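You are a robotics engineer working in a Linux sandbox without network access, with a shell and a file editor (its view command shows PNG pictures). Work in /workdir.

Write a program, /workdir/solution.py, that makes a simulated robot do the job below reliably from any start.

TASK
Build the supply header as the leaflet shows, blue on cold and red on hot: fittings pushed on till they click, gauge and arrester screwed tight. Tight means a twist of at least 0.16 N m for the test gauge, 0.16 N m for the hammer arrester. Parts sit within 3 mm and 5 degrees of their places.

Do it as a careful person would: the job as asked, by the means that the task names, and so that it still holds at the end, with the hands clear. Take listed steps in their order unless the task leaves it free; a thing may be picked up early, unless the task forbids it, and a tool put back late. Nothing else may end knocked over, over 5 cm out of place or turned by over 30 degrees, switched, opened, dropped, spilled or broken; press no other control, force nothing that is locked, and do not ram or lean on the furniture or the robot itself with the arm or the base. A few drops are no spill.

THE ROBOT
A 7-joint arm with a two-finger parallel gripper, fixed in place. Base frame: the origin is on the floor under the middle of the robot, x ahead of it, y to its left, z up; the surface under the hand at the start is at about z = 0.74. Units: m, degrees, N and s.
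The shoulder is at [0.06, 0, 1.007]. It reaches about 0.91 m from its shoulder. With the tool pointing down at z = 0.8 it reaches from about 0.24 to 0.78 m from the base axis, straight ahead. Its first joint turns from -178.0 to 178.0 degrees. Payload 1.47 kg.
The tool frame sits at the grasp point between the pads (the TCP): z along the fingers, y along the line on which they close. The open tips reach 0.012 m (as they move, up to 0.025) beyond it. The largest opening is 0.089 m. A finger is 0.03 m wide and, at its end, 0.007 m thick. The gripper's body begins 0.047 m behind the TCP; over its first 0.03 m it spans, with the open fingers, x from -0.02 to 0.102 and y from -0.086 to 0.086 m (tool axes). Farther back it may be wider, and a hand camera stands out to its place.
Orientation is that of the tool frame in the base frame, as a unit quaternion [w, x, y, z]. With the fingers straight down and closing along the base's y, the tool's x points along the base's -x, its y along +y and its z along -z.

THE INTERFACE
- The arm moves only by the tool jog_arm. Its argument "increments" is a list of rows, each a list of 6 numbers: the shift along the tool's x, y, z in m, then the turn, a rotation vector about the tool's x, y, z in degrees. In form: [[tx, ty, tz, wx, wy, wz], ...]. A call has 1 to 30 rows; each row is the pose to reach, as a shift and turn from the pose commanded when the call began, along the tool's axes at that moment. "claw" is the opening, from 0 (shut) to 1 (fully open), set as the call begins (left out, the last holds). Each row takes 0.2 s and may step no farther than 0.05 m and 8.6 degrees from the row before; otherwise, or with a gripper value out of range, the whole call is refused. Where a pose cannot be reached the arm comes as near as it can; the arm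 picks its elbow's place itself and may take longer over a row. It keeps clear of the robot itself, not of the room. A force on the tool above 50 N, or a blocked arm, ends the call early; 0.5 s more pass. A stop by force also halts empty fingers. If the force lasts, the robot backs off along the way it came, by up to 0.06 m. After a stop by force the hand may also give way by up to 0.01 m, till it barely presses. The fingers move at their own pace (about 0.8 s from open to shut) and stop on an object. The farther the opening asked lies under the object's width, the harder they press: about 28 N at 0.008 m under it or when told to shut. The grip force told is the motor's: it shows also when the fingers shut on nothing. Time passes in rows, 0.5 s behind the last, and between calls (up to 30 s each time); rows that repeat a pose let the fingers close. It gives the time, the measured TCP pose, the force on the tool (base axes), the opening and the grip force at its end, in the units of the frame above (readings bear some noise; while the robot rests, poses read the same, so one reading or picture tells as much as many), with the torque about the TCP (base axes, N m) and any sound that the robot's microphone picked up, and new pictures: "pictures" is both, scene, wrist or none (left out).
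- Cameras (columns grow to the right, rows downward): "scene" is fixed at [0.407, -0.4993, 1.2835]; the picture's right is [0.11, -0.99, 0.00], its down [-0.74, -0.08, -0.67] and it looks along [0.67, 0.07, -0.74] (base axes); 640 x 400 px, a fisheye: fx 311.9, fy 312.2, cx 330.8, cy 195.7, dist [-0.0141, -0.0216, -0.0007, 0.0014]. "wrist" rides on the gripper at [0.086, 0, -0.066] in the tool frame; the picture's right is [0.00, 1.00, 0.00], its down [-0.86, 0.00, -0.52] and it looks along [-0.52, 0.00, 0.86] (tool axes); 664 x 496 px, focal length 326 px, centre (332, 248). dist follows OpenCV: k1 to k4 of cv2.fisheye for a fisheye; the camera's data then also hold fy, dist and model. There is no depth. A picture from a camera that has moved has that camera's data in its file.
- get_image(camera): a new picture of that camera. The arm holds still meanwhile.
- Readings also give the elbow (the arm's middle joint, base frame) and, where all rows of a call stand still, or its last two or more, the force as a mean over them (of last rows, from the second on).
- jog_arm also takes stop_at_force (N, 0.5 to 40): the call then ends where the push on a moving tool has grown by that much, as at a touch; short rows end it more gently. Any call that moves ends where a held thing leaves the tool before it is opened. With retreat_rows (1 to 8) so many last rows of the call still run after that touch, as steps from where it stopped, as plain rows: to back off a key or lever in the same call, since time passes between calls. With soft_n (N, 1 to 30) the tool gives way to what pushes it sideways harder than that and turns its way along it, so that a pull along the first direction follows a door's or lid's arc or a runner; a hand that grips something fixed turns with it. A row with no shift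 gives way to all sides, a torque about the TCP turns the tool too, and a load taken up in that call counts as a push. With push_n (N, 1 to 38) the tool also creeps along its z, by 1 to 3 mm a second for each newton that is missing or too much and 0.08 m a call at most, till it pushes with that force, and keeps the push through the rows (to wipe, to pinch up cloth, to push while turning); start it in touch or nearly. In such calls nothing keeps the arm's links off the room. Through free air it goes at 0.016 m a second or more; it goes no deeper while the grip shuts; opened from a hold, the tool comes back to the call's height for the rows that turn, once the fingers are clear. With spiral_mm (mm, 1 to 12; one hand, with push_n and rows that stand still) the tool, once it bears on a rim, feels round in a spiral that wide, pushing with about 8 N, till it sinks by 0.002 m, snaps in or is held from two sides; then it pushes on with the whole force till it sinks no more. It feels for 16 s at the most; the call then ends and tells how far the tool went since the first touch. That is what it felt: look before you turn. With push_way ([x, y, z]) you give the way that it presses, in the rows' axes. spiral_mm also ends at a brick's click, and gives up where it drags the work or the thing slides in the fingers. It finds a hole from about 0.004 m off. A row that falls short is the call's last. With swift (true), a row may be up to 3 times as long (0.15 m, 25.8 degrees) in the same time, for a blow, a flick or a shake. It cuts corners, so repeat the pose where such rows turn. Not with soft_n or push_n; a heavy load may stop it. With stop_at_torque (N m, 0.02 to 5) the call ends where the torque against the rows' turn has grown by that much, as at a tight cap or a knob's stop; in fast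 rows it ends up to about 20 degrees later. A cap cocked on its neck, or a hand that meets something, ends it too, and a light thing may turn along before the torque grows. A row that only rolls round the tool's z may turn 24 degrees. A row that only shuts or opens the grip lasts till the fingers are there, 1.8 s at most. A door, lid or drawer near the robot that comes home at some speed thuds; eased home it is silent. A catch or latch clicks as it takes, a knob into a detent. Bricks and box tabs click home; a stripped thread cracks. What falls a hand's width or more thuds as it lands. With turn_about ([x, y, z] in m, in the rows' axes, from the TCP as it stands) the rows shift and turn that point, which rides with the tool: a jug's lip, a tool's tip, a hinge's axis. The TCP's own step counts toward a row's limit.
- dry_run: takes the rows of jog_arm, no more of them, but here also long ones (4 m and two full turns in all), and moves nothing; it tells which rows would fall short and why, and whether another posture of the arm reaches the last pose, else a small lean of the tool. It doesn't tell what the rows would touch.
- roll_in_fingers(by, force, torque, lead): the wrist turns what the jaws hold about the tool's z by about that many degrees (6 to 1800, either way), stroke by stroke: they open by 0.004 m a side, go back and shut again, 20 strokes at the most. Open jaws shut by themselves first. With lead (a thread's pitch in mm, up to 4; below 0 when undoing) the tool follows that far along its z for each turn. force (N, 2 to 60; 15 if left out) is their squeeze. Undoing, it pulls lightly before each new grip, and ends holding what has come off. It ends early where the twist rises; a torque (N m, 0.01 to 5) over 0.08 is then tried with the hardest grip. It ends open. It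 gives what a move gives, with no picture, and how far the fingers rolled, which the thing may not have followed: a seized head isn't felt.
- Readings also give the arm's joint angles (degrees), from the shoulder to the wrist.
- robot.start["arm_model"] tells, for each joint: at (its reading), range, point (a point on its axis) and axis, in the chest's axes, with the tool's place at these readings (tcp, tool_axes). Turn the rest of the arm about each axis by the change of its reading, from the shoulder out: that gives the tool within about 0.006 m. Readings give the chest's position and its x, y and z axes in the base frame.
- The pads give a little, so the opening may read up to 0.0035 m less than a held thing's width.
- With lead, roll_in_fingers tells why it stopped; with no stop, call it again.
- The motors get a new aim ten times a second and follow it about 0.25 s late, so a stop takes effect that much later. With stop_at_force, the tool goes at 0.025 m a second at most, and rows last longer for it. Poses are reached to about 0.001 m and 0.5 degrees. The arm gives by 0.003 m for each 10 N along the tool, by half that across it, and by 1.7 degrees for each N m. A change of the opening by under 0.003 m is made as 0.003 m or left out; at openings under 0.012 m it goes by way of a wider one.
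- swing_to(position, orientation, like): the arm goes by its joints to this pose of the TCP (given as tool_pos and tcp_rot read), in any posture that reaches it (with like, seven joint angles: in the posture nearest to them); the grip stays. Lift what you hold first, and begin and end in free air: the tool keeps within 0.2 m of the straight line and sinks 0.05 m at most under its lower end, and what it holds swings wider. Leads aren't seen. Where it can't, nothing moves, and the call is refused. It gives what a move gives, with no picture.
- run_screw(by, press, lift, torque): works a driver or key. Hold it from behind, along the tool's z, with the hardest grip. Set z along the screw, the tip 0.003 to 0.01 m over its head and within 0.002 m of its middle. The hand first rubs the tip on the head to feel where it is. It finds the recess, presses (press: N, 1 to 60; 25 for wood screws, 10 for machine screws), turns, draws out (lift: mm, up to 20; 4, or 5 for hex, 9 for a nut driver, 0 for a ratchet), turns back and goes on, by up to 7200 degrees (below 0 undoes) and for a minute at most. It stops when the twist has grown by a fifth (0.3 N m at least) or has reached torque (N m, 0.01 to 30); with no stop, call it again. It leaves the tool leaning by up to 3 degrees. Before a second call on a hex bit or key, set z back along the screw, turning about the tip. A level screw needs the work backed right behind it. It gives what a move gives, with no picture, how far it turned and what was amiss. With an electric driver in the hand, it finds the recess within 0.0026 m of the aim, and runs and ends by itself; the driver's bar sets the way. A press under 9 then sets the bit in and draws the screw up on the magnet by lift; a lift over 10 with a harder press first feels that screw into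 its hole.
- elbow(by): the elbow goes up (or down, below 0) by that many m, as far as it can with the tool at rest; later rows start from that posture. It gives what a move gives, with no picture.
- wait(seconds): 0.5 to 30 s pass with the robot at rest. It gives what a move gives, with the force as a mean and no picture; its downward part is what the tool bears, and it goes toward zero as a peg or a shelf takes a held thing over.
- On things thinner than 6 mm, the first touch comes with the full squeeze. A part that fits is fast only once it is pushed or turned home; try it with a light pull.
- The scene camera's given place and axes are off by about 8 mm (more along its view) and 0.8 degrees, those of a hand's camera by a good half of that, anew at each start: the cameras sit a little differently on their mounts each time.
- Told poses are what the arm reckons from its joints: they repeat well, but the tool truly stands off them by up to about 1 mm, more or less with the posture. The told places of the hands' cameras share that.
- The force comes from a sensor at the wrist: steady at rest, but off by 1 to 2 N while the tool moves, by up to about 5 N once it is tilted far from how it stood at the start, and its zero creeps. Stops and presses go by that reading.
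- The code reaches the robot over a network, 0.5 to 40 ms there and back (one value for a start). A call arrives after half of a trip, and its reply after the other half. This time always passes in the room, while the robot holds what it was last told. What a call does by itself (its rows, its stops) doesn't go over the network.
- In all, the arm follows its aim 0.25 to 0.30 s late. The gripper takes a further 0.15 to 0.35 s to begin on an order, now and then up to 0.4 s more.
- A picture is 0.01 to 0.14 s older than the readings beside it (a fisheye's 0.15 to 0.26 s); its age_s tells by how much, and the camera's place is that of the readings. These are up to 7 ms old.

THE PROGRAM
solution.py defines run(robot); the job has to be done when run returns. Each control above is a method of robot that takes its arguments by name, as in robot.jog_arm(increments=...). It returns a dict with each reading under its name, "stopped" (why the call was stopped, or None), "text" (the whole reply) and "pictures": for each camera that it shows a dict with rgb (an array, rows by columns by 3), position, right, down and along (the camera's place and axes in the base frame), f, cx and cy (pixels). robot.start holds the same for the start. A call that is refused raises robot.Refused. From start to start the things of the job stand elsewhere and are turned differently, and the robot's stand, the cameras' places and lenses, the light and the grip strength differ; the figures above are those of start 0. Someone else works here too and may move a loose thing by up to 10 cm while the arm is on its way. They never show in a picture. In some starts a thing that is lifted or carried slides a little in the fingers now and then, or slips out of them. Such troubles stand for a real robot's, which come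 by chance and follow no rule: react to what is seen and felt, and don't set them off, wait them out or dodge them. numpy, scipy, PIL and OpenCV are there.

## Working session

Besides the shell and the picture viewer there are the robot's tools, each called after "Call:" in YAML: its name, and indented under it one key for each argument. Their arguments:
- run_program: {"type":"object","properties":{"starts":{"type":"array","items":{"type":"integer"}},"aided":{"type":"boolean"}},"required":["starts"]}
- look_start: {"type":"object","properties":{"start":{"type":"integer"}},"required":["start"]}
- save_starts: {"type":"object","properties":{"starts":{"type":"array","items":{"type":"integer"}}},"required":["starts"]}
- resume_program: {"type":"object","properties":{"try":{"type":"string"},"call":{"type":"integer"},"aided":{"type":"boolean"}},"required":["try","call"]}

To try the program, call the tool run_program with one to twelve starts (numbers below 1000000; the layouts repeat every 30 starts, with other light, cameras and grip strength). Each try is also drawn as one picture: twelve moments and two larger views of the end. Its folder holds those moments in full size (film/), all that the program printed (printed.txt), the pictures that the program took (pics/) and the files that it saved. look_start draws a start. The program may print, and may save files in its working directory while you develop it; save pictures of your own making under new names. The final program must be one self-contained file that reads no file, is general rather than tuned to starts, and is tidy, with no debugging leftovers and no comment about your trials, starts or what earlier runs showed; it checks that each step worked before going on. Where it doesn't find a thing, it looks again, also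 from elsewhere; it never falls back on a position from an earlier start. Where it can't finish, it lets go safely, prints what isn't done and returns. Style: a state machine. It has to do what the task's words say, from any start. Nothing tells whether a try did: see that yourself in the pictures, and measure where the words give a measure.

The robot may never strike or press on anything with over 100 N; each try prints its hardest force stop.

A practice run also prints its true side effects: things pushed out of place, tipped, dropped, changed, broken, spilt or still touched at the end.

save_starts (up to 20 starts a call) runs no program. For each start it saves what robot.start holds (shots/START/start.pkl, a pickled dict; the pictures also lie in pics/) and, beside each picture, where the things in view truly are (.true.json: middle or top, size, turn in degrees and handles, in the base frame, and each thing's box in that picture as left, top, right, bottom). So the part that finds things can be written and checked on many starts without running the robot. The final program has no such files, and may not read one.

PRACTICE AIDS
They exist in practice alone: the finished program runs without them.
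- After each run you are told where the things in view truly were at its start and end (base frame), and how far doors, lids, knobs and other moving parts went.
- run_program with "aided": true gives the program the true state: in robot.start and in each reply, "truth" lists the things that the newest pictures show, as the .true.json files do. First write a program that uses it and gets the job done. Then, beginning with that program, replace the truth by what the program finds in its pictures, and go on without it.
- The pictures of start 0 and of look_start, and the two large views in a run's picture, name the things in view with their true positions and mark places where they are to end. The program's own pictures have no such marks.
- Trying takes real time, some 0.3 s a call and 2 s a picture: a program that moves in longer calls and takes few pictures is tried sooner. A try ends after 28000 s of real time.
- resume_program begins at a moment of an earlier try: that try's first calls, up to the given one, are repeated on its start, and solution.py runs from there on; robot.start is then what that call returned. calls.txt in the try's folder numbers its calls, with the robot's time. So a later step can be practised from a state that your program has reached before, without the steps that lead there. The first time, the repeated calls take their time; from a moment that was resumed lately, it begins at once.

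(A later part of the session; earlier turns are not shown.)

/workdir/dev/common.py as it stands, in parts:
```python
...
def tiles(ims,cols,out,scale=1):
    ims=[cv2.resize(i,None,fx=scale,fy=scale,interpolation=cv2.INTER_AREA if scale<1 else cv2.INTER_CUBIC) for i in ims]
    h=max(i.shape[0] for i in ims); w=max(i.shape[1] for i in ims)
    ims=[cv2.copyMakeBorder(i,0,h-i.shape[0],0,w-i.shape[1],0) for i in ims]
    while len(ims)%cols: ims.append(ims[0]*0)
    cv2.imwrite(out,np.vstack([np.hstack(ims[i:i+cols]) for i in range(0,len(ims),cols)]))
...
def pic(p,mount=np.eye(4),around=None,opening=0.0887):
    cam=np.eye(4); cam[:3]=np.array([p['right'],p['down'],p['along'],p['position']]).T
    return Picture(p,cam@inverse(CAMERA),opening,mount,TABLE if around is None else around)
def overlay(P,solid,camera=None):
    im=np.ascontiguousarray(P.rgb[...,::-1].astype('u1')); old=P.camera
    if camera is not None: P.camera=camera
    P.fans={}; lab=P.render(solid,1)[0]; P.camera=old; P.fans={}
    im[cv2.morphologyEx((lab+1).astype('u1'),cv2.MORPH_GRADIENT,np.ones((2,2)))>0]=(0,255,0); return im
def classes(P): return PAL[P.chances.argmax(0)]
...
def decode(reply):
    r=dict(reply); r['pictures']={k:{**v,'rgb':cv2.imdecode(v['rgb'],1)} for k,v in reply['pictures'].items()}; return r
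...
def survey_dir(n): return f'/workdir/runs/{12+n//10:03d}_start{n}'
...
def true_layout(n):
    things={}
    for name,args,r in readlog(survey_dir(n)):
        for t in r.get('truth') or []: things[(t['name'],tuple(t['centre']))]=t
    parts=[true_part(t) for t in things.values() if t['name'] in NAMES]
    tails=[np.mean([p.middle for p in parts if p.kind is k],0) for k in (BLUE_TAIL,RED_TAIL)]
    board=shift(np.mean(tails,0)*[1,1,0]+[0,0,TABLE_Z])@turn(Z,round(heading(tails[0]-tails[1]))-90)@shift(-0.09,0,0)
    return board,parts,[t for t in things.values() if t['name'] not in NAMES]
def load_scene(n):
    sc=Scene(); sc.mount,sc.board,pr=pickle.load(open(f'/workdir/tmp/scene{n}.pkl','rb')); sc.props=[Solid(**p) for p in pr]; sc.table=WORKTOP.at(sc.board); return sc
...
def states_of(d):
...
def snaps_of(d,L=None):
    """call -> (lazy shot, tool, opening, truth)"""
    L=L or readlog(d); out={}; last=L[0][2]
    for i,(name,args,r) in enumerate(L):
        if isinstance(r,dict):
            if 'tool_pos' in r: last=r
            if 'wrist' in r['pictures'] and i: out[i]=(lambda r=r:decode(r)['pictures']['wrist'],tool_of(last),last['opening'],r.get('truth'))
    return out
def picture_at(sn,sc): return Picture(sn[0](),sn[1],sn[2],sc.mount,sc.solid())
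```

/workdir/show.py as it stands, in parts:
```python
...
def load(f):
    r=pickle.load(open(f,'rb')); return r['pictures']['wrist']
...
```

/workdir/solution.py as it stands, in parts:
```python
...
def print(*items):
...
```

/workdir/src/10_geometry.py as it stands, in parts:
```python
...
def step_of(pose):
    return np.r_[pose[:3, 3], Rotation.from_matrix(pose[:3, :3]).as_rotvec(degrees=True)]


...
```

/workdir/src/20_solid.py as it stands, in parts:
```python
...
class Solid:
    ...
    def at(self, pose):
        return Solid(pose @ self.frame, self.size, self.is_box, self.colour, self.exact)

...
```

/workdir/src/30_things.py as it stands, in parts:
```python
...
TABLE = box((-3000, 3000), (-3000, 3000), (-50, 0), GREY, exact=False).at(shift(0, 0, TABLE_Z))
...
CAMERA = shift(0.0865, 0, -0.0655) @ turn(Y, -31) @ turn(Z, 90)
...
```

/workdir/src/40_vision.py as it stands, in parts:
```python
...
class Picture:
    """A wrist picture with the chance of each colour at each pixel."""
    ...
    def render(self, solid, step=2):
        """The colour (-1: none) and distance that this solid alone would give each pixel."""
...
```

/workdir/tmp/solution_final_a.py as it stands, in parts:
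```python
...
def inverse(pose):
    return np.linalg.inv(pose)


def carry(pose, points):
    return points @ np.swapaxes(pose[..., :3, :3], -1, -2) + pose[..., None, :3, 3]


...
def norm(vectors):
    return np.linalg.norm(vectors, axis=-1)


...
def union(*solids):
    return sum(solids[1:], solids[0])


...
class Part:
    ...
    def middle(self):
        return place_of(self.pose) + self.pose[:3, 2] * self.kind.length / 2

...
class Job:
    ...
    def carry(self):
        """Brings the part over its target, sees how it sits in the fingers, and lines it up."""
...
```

```bash
cd /workdir; cp tmp/solution_final_a.py solution.py; head -70 runs/028_start102/trace.txt | cut -c1-200; grep "##" runs/028_start102/trace.txt | cut -c1-150; cd dev; export OMP_NUM_THREADS=1 OPENBLAS_NUM_THREADS=1; python - <<'E'
from common import *
d='/workdir/runs/028_start102'; sts=states_of(d); k=sorted(c for c in sts if sts[c].scene.loose)[0]
true=true_layout(12)[1]
for p in sts[k].scene.loose:
    t=min(true,key=lambda t:norm(t.middle-p.middle))
    if norm(t.middle-p.middle)>0.01 or t.kind is not p.kind: print(p.kind.name,p.middle.round(3),round(p.tilt),carry(inverse(sts[k].scene.board),p.middle[None]).round(3))
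sn=snaps_of(d); keys=sorted(sn)[1:10]; sc=sts[k].scene; ims=[]
for c in keys[:6]:
    P=picture_at(sn[c],sc); ims+= [overlay(P,union(*[p.solid for p in sc.loose])),classes(P)]
tiles(ims,4,'/workdir/tmp/a.png',0.7)
E
```

```text
[42] ## found 20 parts
[49] confirm 0.95 0.89
[49] see end cap [-0.1, 1.1, -0.0, 0.0, -0.0, -0.0] shift 12.0mm
[54] grip 24.0mm 26.0mm 14.95 [-0.2, 0.1, 0.1]
[60] fits 0.94 [-0.3, -0.2, 0.4, 0.0, -0.4, -0.0]
[64] down [0.2, -0.0, 1.1] [-0.3, 0.3, 0.6]
[72] confirm 0.73 0.96
[72] see hammer arrester [0.2, 0.5, 0.0, 0.0, -0.0, 0.7] shift 12.0mm
[77] grip 28.5mm 29.0mm 0.41 [0.0, -0.1, 0.1]
[83] fits 0.67 [0.5, -0.6, 2.6, -0.0, -0.5, -0.0]
[87] down [0.2, -0.8, -1.0] [0.0, 0.1, 0.1]
[94] confirm 0.74 0.96
[94] see hammer arrester [0.2, 1.1, -0.1, -0.1, -0.0, -0.1] shift 12.0mm
[99] grip 28.5mm 29.0mm 29.90 [-0.1, -0.3, 0.2]
[105] fits 0.49 [0.0, -0.3, -0.5, -0.0, 0.3, 0.0]
[105] fits 0.46 [-4.5, -0.3, 28.6, -0.0, 32.3, 0.0]
[109] down [-0.1, -0.5, 1.1] [-0.2, 0.0, 0.7]
[118] confirm 0.73 0.65
[118] see hammer arrester [1.4, -0.5, 0.0, 0.0, 0.0, -0.0] mount 12.0mm
[123] grip 28.5mm 29.0mm 0.41 [0.0, 0.2, 0.2]
[129] fits 0.62 [0.1, -0.5, -0.2, -0.0, -0.8, -0.0]
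[133] touch 7.3mm [1.7, 1.1, -0.1]
[134] roll 1060.00 None
[135] roll 362.00 the twist at the wrist rose to the torque asked for
[143] top -0.4mm 0.0mm [-0.2, 0.2, 1.0]
[144] ## 1: the hammer arrester is on
[149] confirm 0.63 0.78
[149] see test gauge [-0.0, 0.2, 0.0, 0.0, -0.0, -0.0] mount 12.0mm
[154] grip 49.3mm 50.0mm 0.41 [-0.2, 0.3, 0.2]
[161] fits 0.30 [0.6, -0.4, 5.6, -0.0, 1.1, -0.0]
[161] fits 0.21 [-5.1, 0.3, 17.5, 0.0, 21.3, 0.0]
[165] touch 10.5mm [0.0, 0.9, 0.5]
[166] ease 6.3mm [-0.5, 0.3, 2.6]
[167] roll 1090.00 None
[168] roll 308.00 the twist at the wrist rose to the torque asked for
[176] top -0.2mm 0.0mm [-0.2, 0.2, 0.9]
[177] ## 2: the test gauge is on
[184] confirm 0.88 0.87
[184] see end cap [0.3, -1.0, 0.1, -0.0, -0.0, 0.0] mount 12.0mm
[189] grip 25.6mm 26.0mm 14.83 [0.0, 0.1, 0.3]
[196] fits 0.94 [-0.0, -0.2, -0.1, 0.0, -0.0, -0.0]
[200] touch 1.2mm [-0.2, 0.3, 0.7]
[208] top 1.3mm 0.0mm [0.0, 0.0, 0.9]
[209] push [-1.1, -0.3, 16.2] 0
[210] push [-1.1, -0.5, 25.7] 1
[211] ## 3: the end cap is on
[217] confirm 0.85 0.75
[217] see end cap [0.4, 0.1, 0.0, 0.0, 0.0, -0.0] mount 12.0mm
[222] grip 25.6mm 26.0mm 0.36 [0.0, -0.1, 0.2]
[229] fits 0.90 [-0.2, -0.4, 0.3, 0.0, -0.3, -0.0]
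[233] touch 17.0mm [0.2, 0.6, -0.6]
[234] ease 0.9mm [-1.4, 0.0, 6.4]
[242] top 1.2mm 0.0mm [-0.1, 0.1, 0.6]
[243] push [-1.4, -0.3, 16.7] 0
[244] push [-1.3, -1.4, 26.9] 1
[245] ## 4: the end cap is on
[250] confirm 0.83 0.87
[250] see blue valve [1.7, 0.6, 0.0, 0.0, -0.0, 0.6] shift 12.0mm
[255] grip 40.3mm 40.0mm 0.26 [0.2, -0.1, 0.0]
[261] fits 0.83 [-0.0, -0.6, 0.7, -1.9, 0.2, 0.0]
[265] down [0.4, -0.2, -0.3] [0.1, 0.2, 0.0]
[272] confirm 0.81 0.89
[272] see blue valve [-0.3, -0.4, 0.2, -0.1, -0.0, -0.2] shift 12.0mm
[277] grip 40.6mm 40.0mm 30.02 [0.1, -0.1, -0.1]
[284] fits 0.62 [-0.6, 0.2, 0.4, 0.3, 0.4, -0.2]
[288] down [0.2, 0.5, 0.4] [0.0, -1.0, 0.2]
[298] confirm 0.80 0.64
[298] see blue valve [0.9, -0.5, 0.0, 0.0, -0.0, 0.9] mount 12.0mm
[302] grip 25.9mm 26.0mm 0.16 [-0.1, 0.2, -0.1]
[304] ## the part has left the fingers
[42] ## found 20 parts
[144] ## 1: the hammer arrester is on
[177] ## 2: the test gauge is on
[211] ## 3: the end cap is on
[245] ## 4: the end cap is on
[304] ## the part has left the fingers
[409] ## 5: the blue valve is on
[478] ## 6: the blue valve is on
[546] ## 7: the red valve is on
[580] ## the part has left the fingers
[647] ## the part has left the fingers
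[773] ## 8: the red valve is on
[807] ## 9: the blue tail is on
[841] ## 10: the blue tail is on
[873] ## 11: the red tail is on
[905] ## 12: the red tail is on
[938] ## 13: the end cap is on
[971] ## 14: the end cap is on
[1003] ## 15: the end cap is on
[1057] ## 16: the end cap is on
[1060] ## the header is built
test gauge [ 0.312 -0.119  0.765] 90 [[-0.297 -0.309  0.025]]
test gauge [0.329 0.061 0.765] 90 [[-0.281 -0.129  0.025]]
test gauge [0.312 0.112 0.765] 90 [[-0.298 -0.078  0.025]]
test gauge [ 0.263 -0.187  0.765] 90 [[-0.347 -0.377  0.025]]
```

View /workdir/tmp/a.png

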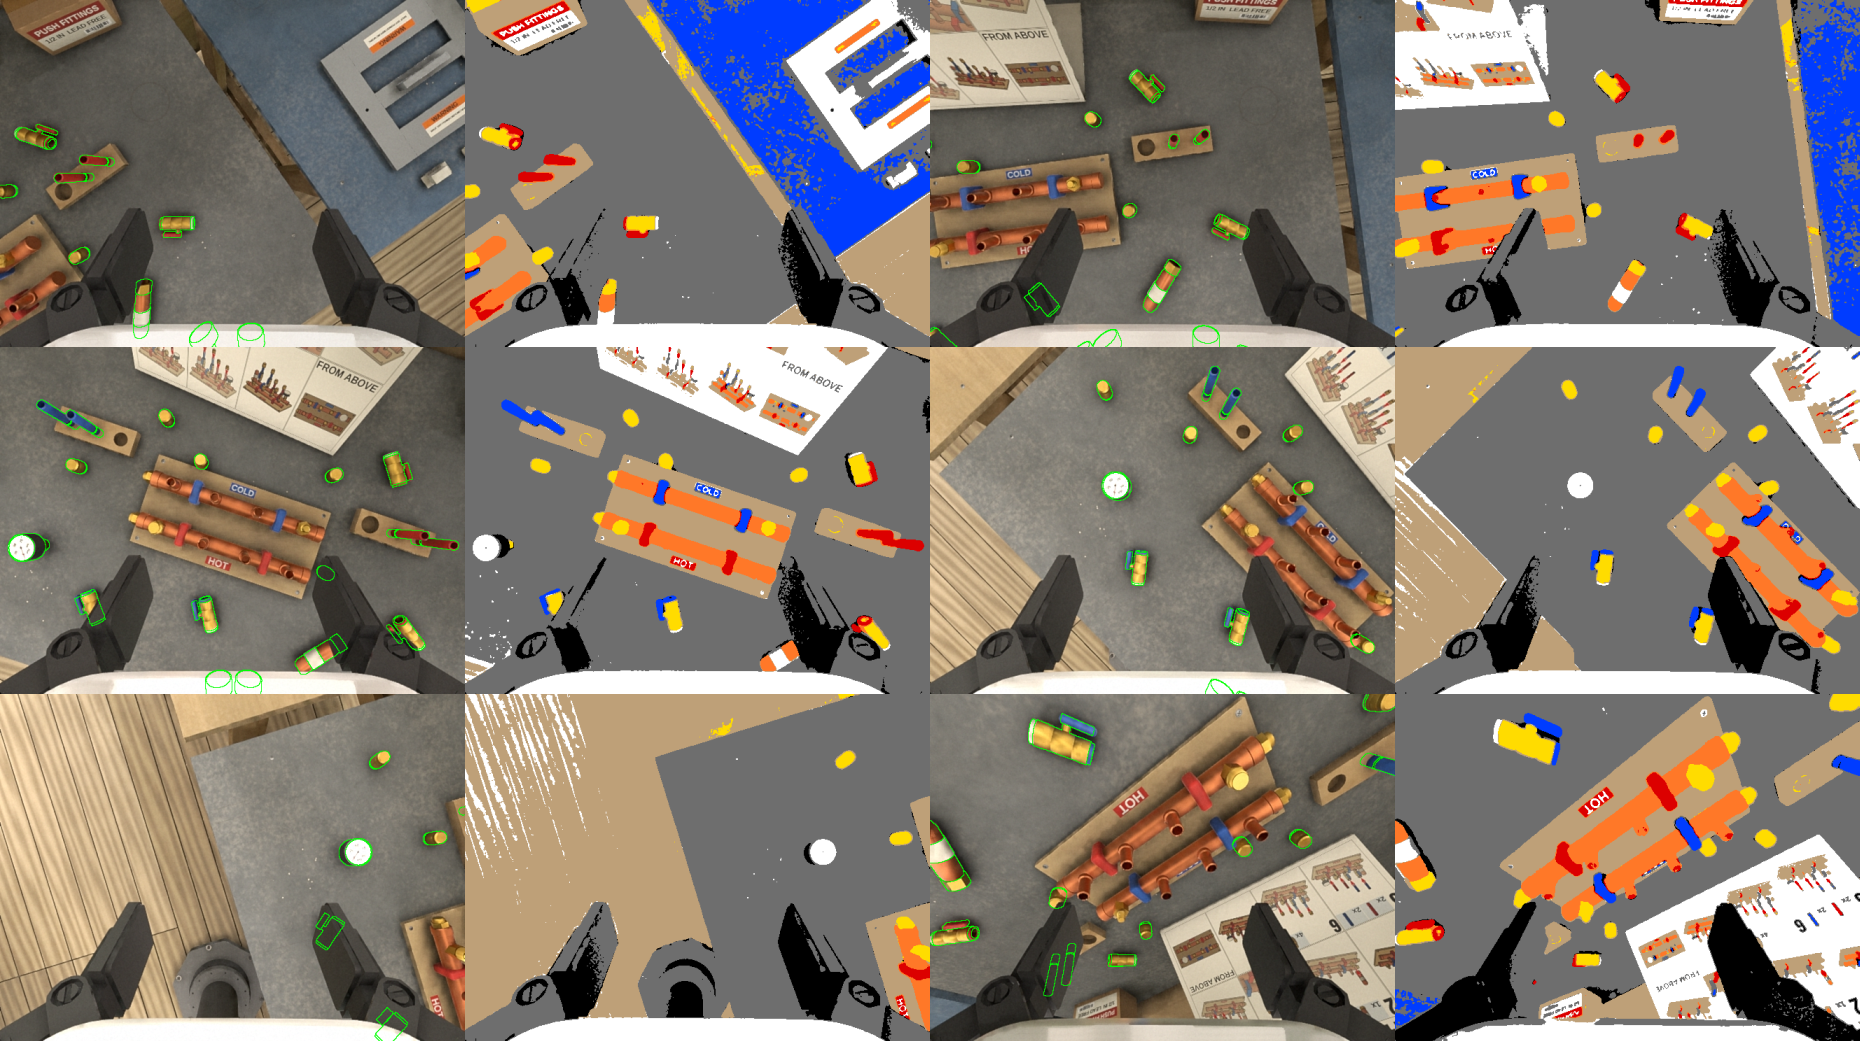

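```bash
cd /workdir/dev; export OMP_NUM_THREADS=1 OPENBLAS_NUM_THREADS=1; cat > t36.py <<'E'
from common import *
def first_shots(d,n=7):
    f=open(d+'/log.pkl','rb'); out=[]
    while len(out)<n:
        try: name,a,r=pickle.load(f)
        except EOFError: break
        if isinstance(r,dict) and 'wrist' in r['pictures']: out.append(decode(r)['pictures']['wrist'])
    return out
rows=[]; ims=[]
for f in sorted(glob.glob('/workdir/runs/01[2-49]*/log.pkl')+glob.glob('/workdir/runs/02[0-28]*/log.pkl')):
    d=f[:-8]; sh=first_shots(d); lo=np.min([np.asarray(s['rgb']).min(2) for s in sh],0).astype(float); h,w=lo.shape
    col=lo[:,w//2-60:w//2+60].mean(1); thr=max(120,0.75*col[-2]); top=h
    while top>0 and col[top-1]>thr: top-=1
    rows.append((round(sh[0]['f']),h-top,round((top-sh[0]['cy'])/sh[0]['f'],3),d[-11:],(h,w)))
for r in sorted(rows): print(*r)
E
python t36.py
```

```text
326 0 0.76 /012_start0 (496, 664)
326 0 0.76 /012_start1 (496, 664)
326 0 0.76 /012_start2 (496, 664)
326 0 0.76 /012_start3 (496, 664)
326 0 0.76 /012_start6 (496, 664)
326 0 0.76 /012_start7 (496, 664)
326 0 0.76 /012_start8 (496, 664)
326 0 0.76 /012_start9 (496, 664)
326 0 0.76 013_start10 (496, 664)
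326 0 0.76 013_start11 (496, 664)
326 0 0.76 013_start12 (496, 664)
326 0 0.76 013_start13 (496, 664)
326 0 0.76 013_start14 (496, 664)
326 0 0.76 013_start15 (496, 664)
326 0 0.76 013_start17 (496, 664)
326 0 0.76 013_start18 (496, 664)
326 0 0.76 013_start19 (496, 664)
326 0 0.76 014_start20 (496, 664)
326 0 0.76 014_start21 (496, 664)
326 0 0.76 014_start22 (496, 664)
326 0 0.76 014_start23 (496, 664)
326 0 0.76 014_start24 (496, 664)
326 0 0.76 014_start25 (496, 664)
326 0 0.76 014_start26 (496, 664)
326 0 0.76 014_start27 (496, 664)
326 0 0.76 014_start28 (496, 664)
326 0 0.76 014_start29 (496, 664)
326 0 0.76 019_start26 (496, 664)
326 0 0.76 020_start35 (496, 664)
326 0 0.76 020_start41 (496, 664)
326 0 0.76 020_start56 (496, 664)
326 0 0.76 021_start63 (496, 664)
326 0 0.76 021_start66 (496, 664)
326 0 0.76 021_start73 (496, 664)
326 0 0.76 021_start75 (496, 664)
326 0 0.76 021_start80 (496, 664)
326 0 0.76 022_start30 (496, 664)
326 0 0.76 022_start37 (496, 664)
326 0 0.76 022_start61 (496, 664)
326 0 0.76 022_start79 (496, 664)
326 0 0.76 022_start85 (496, 664)
326 0 0.76 022_start87 (496, 664)
326 0 0.76 022_start89 (496, 664)
326 2 0.753 013_start16 (496, 664)
326 3 0.75 /012_start5 (496, 664)
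326 6 0.741 /012_start4 (496, 664)
326 6 0.741 /019_start4 (496, 664)
326 23 0.689 28_start102 (496, 664)
```

```bash
cd /workdir/dev; export OMP_NUM_THREADS=1 OPENBLAS_NUM_THREADS=1; cat > t37.py <<'E'
from common import *
from t36f import first_shots
ims=[]
items=[(survey_dir(n),load_scene(n).mount) for n in range(30)]
for d in ['/workdir/runs/028_start102']+[f[:-8] for f in glob.glob('/workdir/runs/02[0-2]*/log.pkl')]:
    sts=states_of(d); items.append((d,sts[max(sts)].scene.mount))
body=eval(sys.argv[1]) if len(sys.argv)>1 else None
items.sort(key=lambda it:-it[1][1,3])
for i,(d,m) in enumerate(items):
    if i%4 and i<len(items)-6: continue
    sh=first_shots(d,4); lo=np.min([np.asarray(s['rgb']) for s in sh],0)[...,::-1].copy()
    if body is not None:
        cam=np.eye(4); p=sh[0]; cam[:3]=np.array([p['right'],p['down'],p['along'],p['position']]).T
        P=Picture(p,cam@inverse(CAMERA),0.089,m,TABLE); lab=P.render(body.at(P.tool),1)[0]
        lo[cv2.morphologyEx((lab+1).astype('u1'),cv2.MORPH_GRADIENT,np.ones((2,2)))>0]=(0,255,0)
    im=lo[-90:].copy(); cv2.putText(im,d[-11:]+str((step_of(m)*[1000,1000,1000,1,1,1]).round(1)),(100,15),0,0.45,(0,255,255)); ims.append(im)
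tiles(ims,2,'/workdir/tmp/a.png')
E
sed -n '1,8p' t36.py > t36f.py; python t37.py
```

```text
(no output)
```

View /workdir/tmp/a.png

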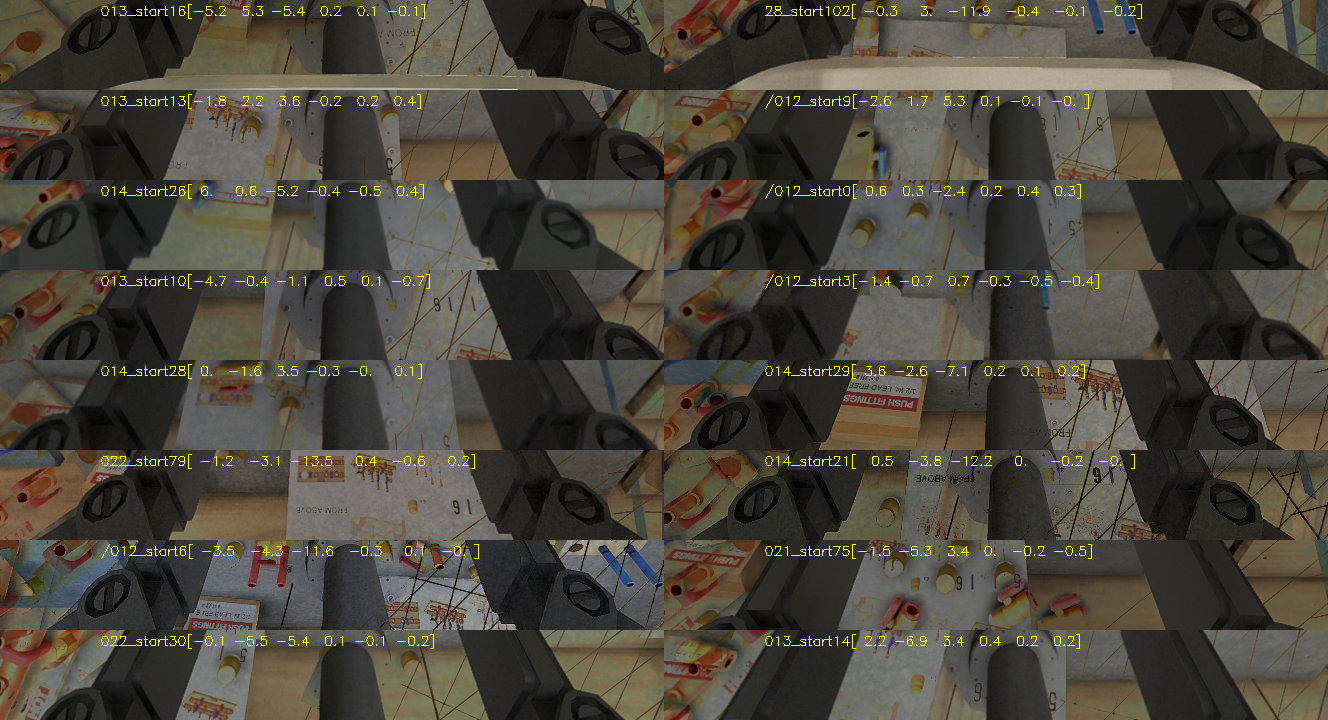

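```bash
cd /workdir; ls; wc -l src/*; cmp solution.py tmp/solution_final_a.py && echo same; free -m
```

```text
__pycache__
ba.py
build.sh
cal0.npy
cal0b.npy
dev
dump.py
dump2.py
kin.py
lib0.py
lib1.py
montage.py
ortho.py
pics
prof.py
runs
shots
show.py
solution.py
src
start0
tmp
   83 src/10_geometry.py
  150 src/20_solid.py
  147 src/30_things.py
  318 src/40_vision.py
  197 src/45_scene.py
  133 src/50_kinematics.py
  281 src/55_plan.py
  136 src/60_arm.py
  419 src/70_job.py
 1864 total
same
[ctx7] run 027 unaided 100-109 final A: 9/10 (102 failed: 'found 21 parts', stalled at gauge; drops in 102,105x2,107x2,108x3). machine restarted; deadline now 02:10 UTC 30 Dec
               total        used        free      shared  buff/cache   available
Mem:            3984         350        3206          13         650        3634
Swap:              0           0           0
```

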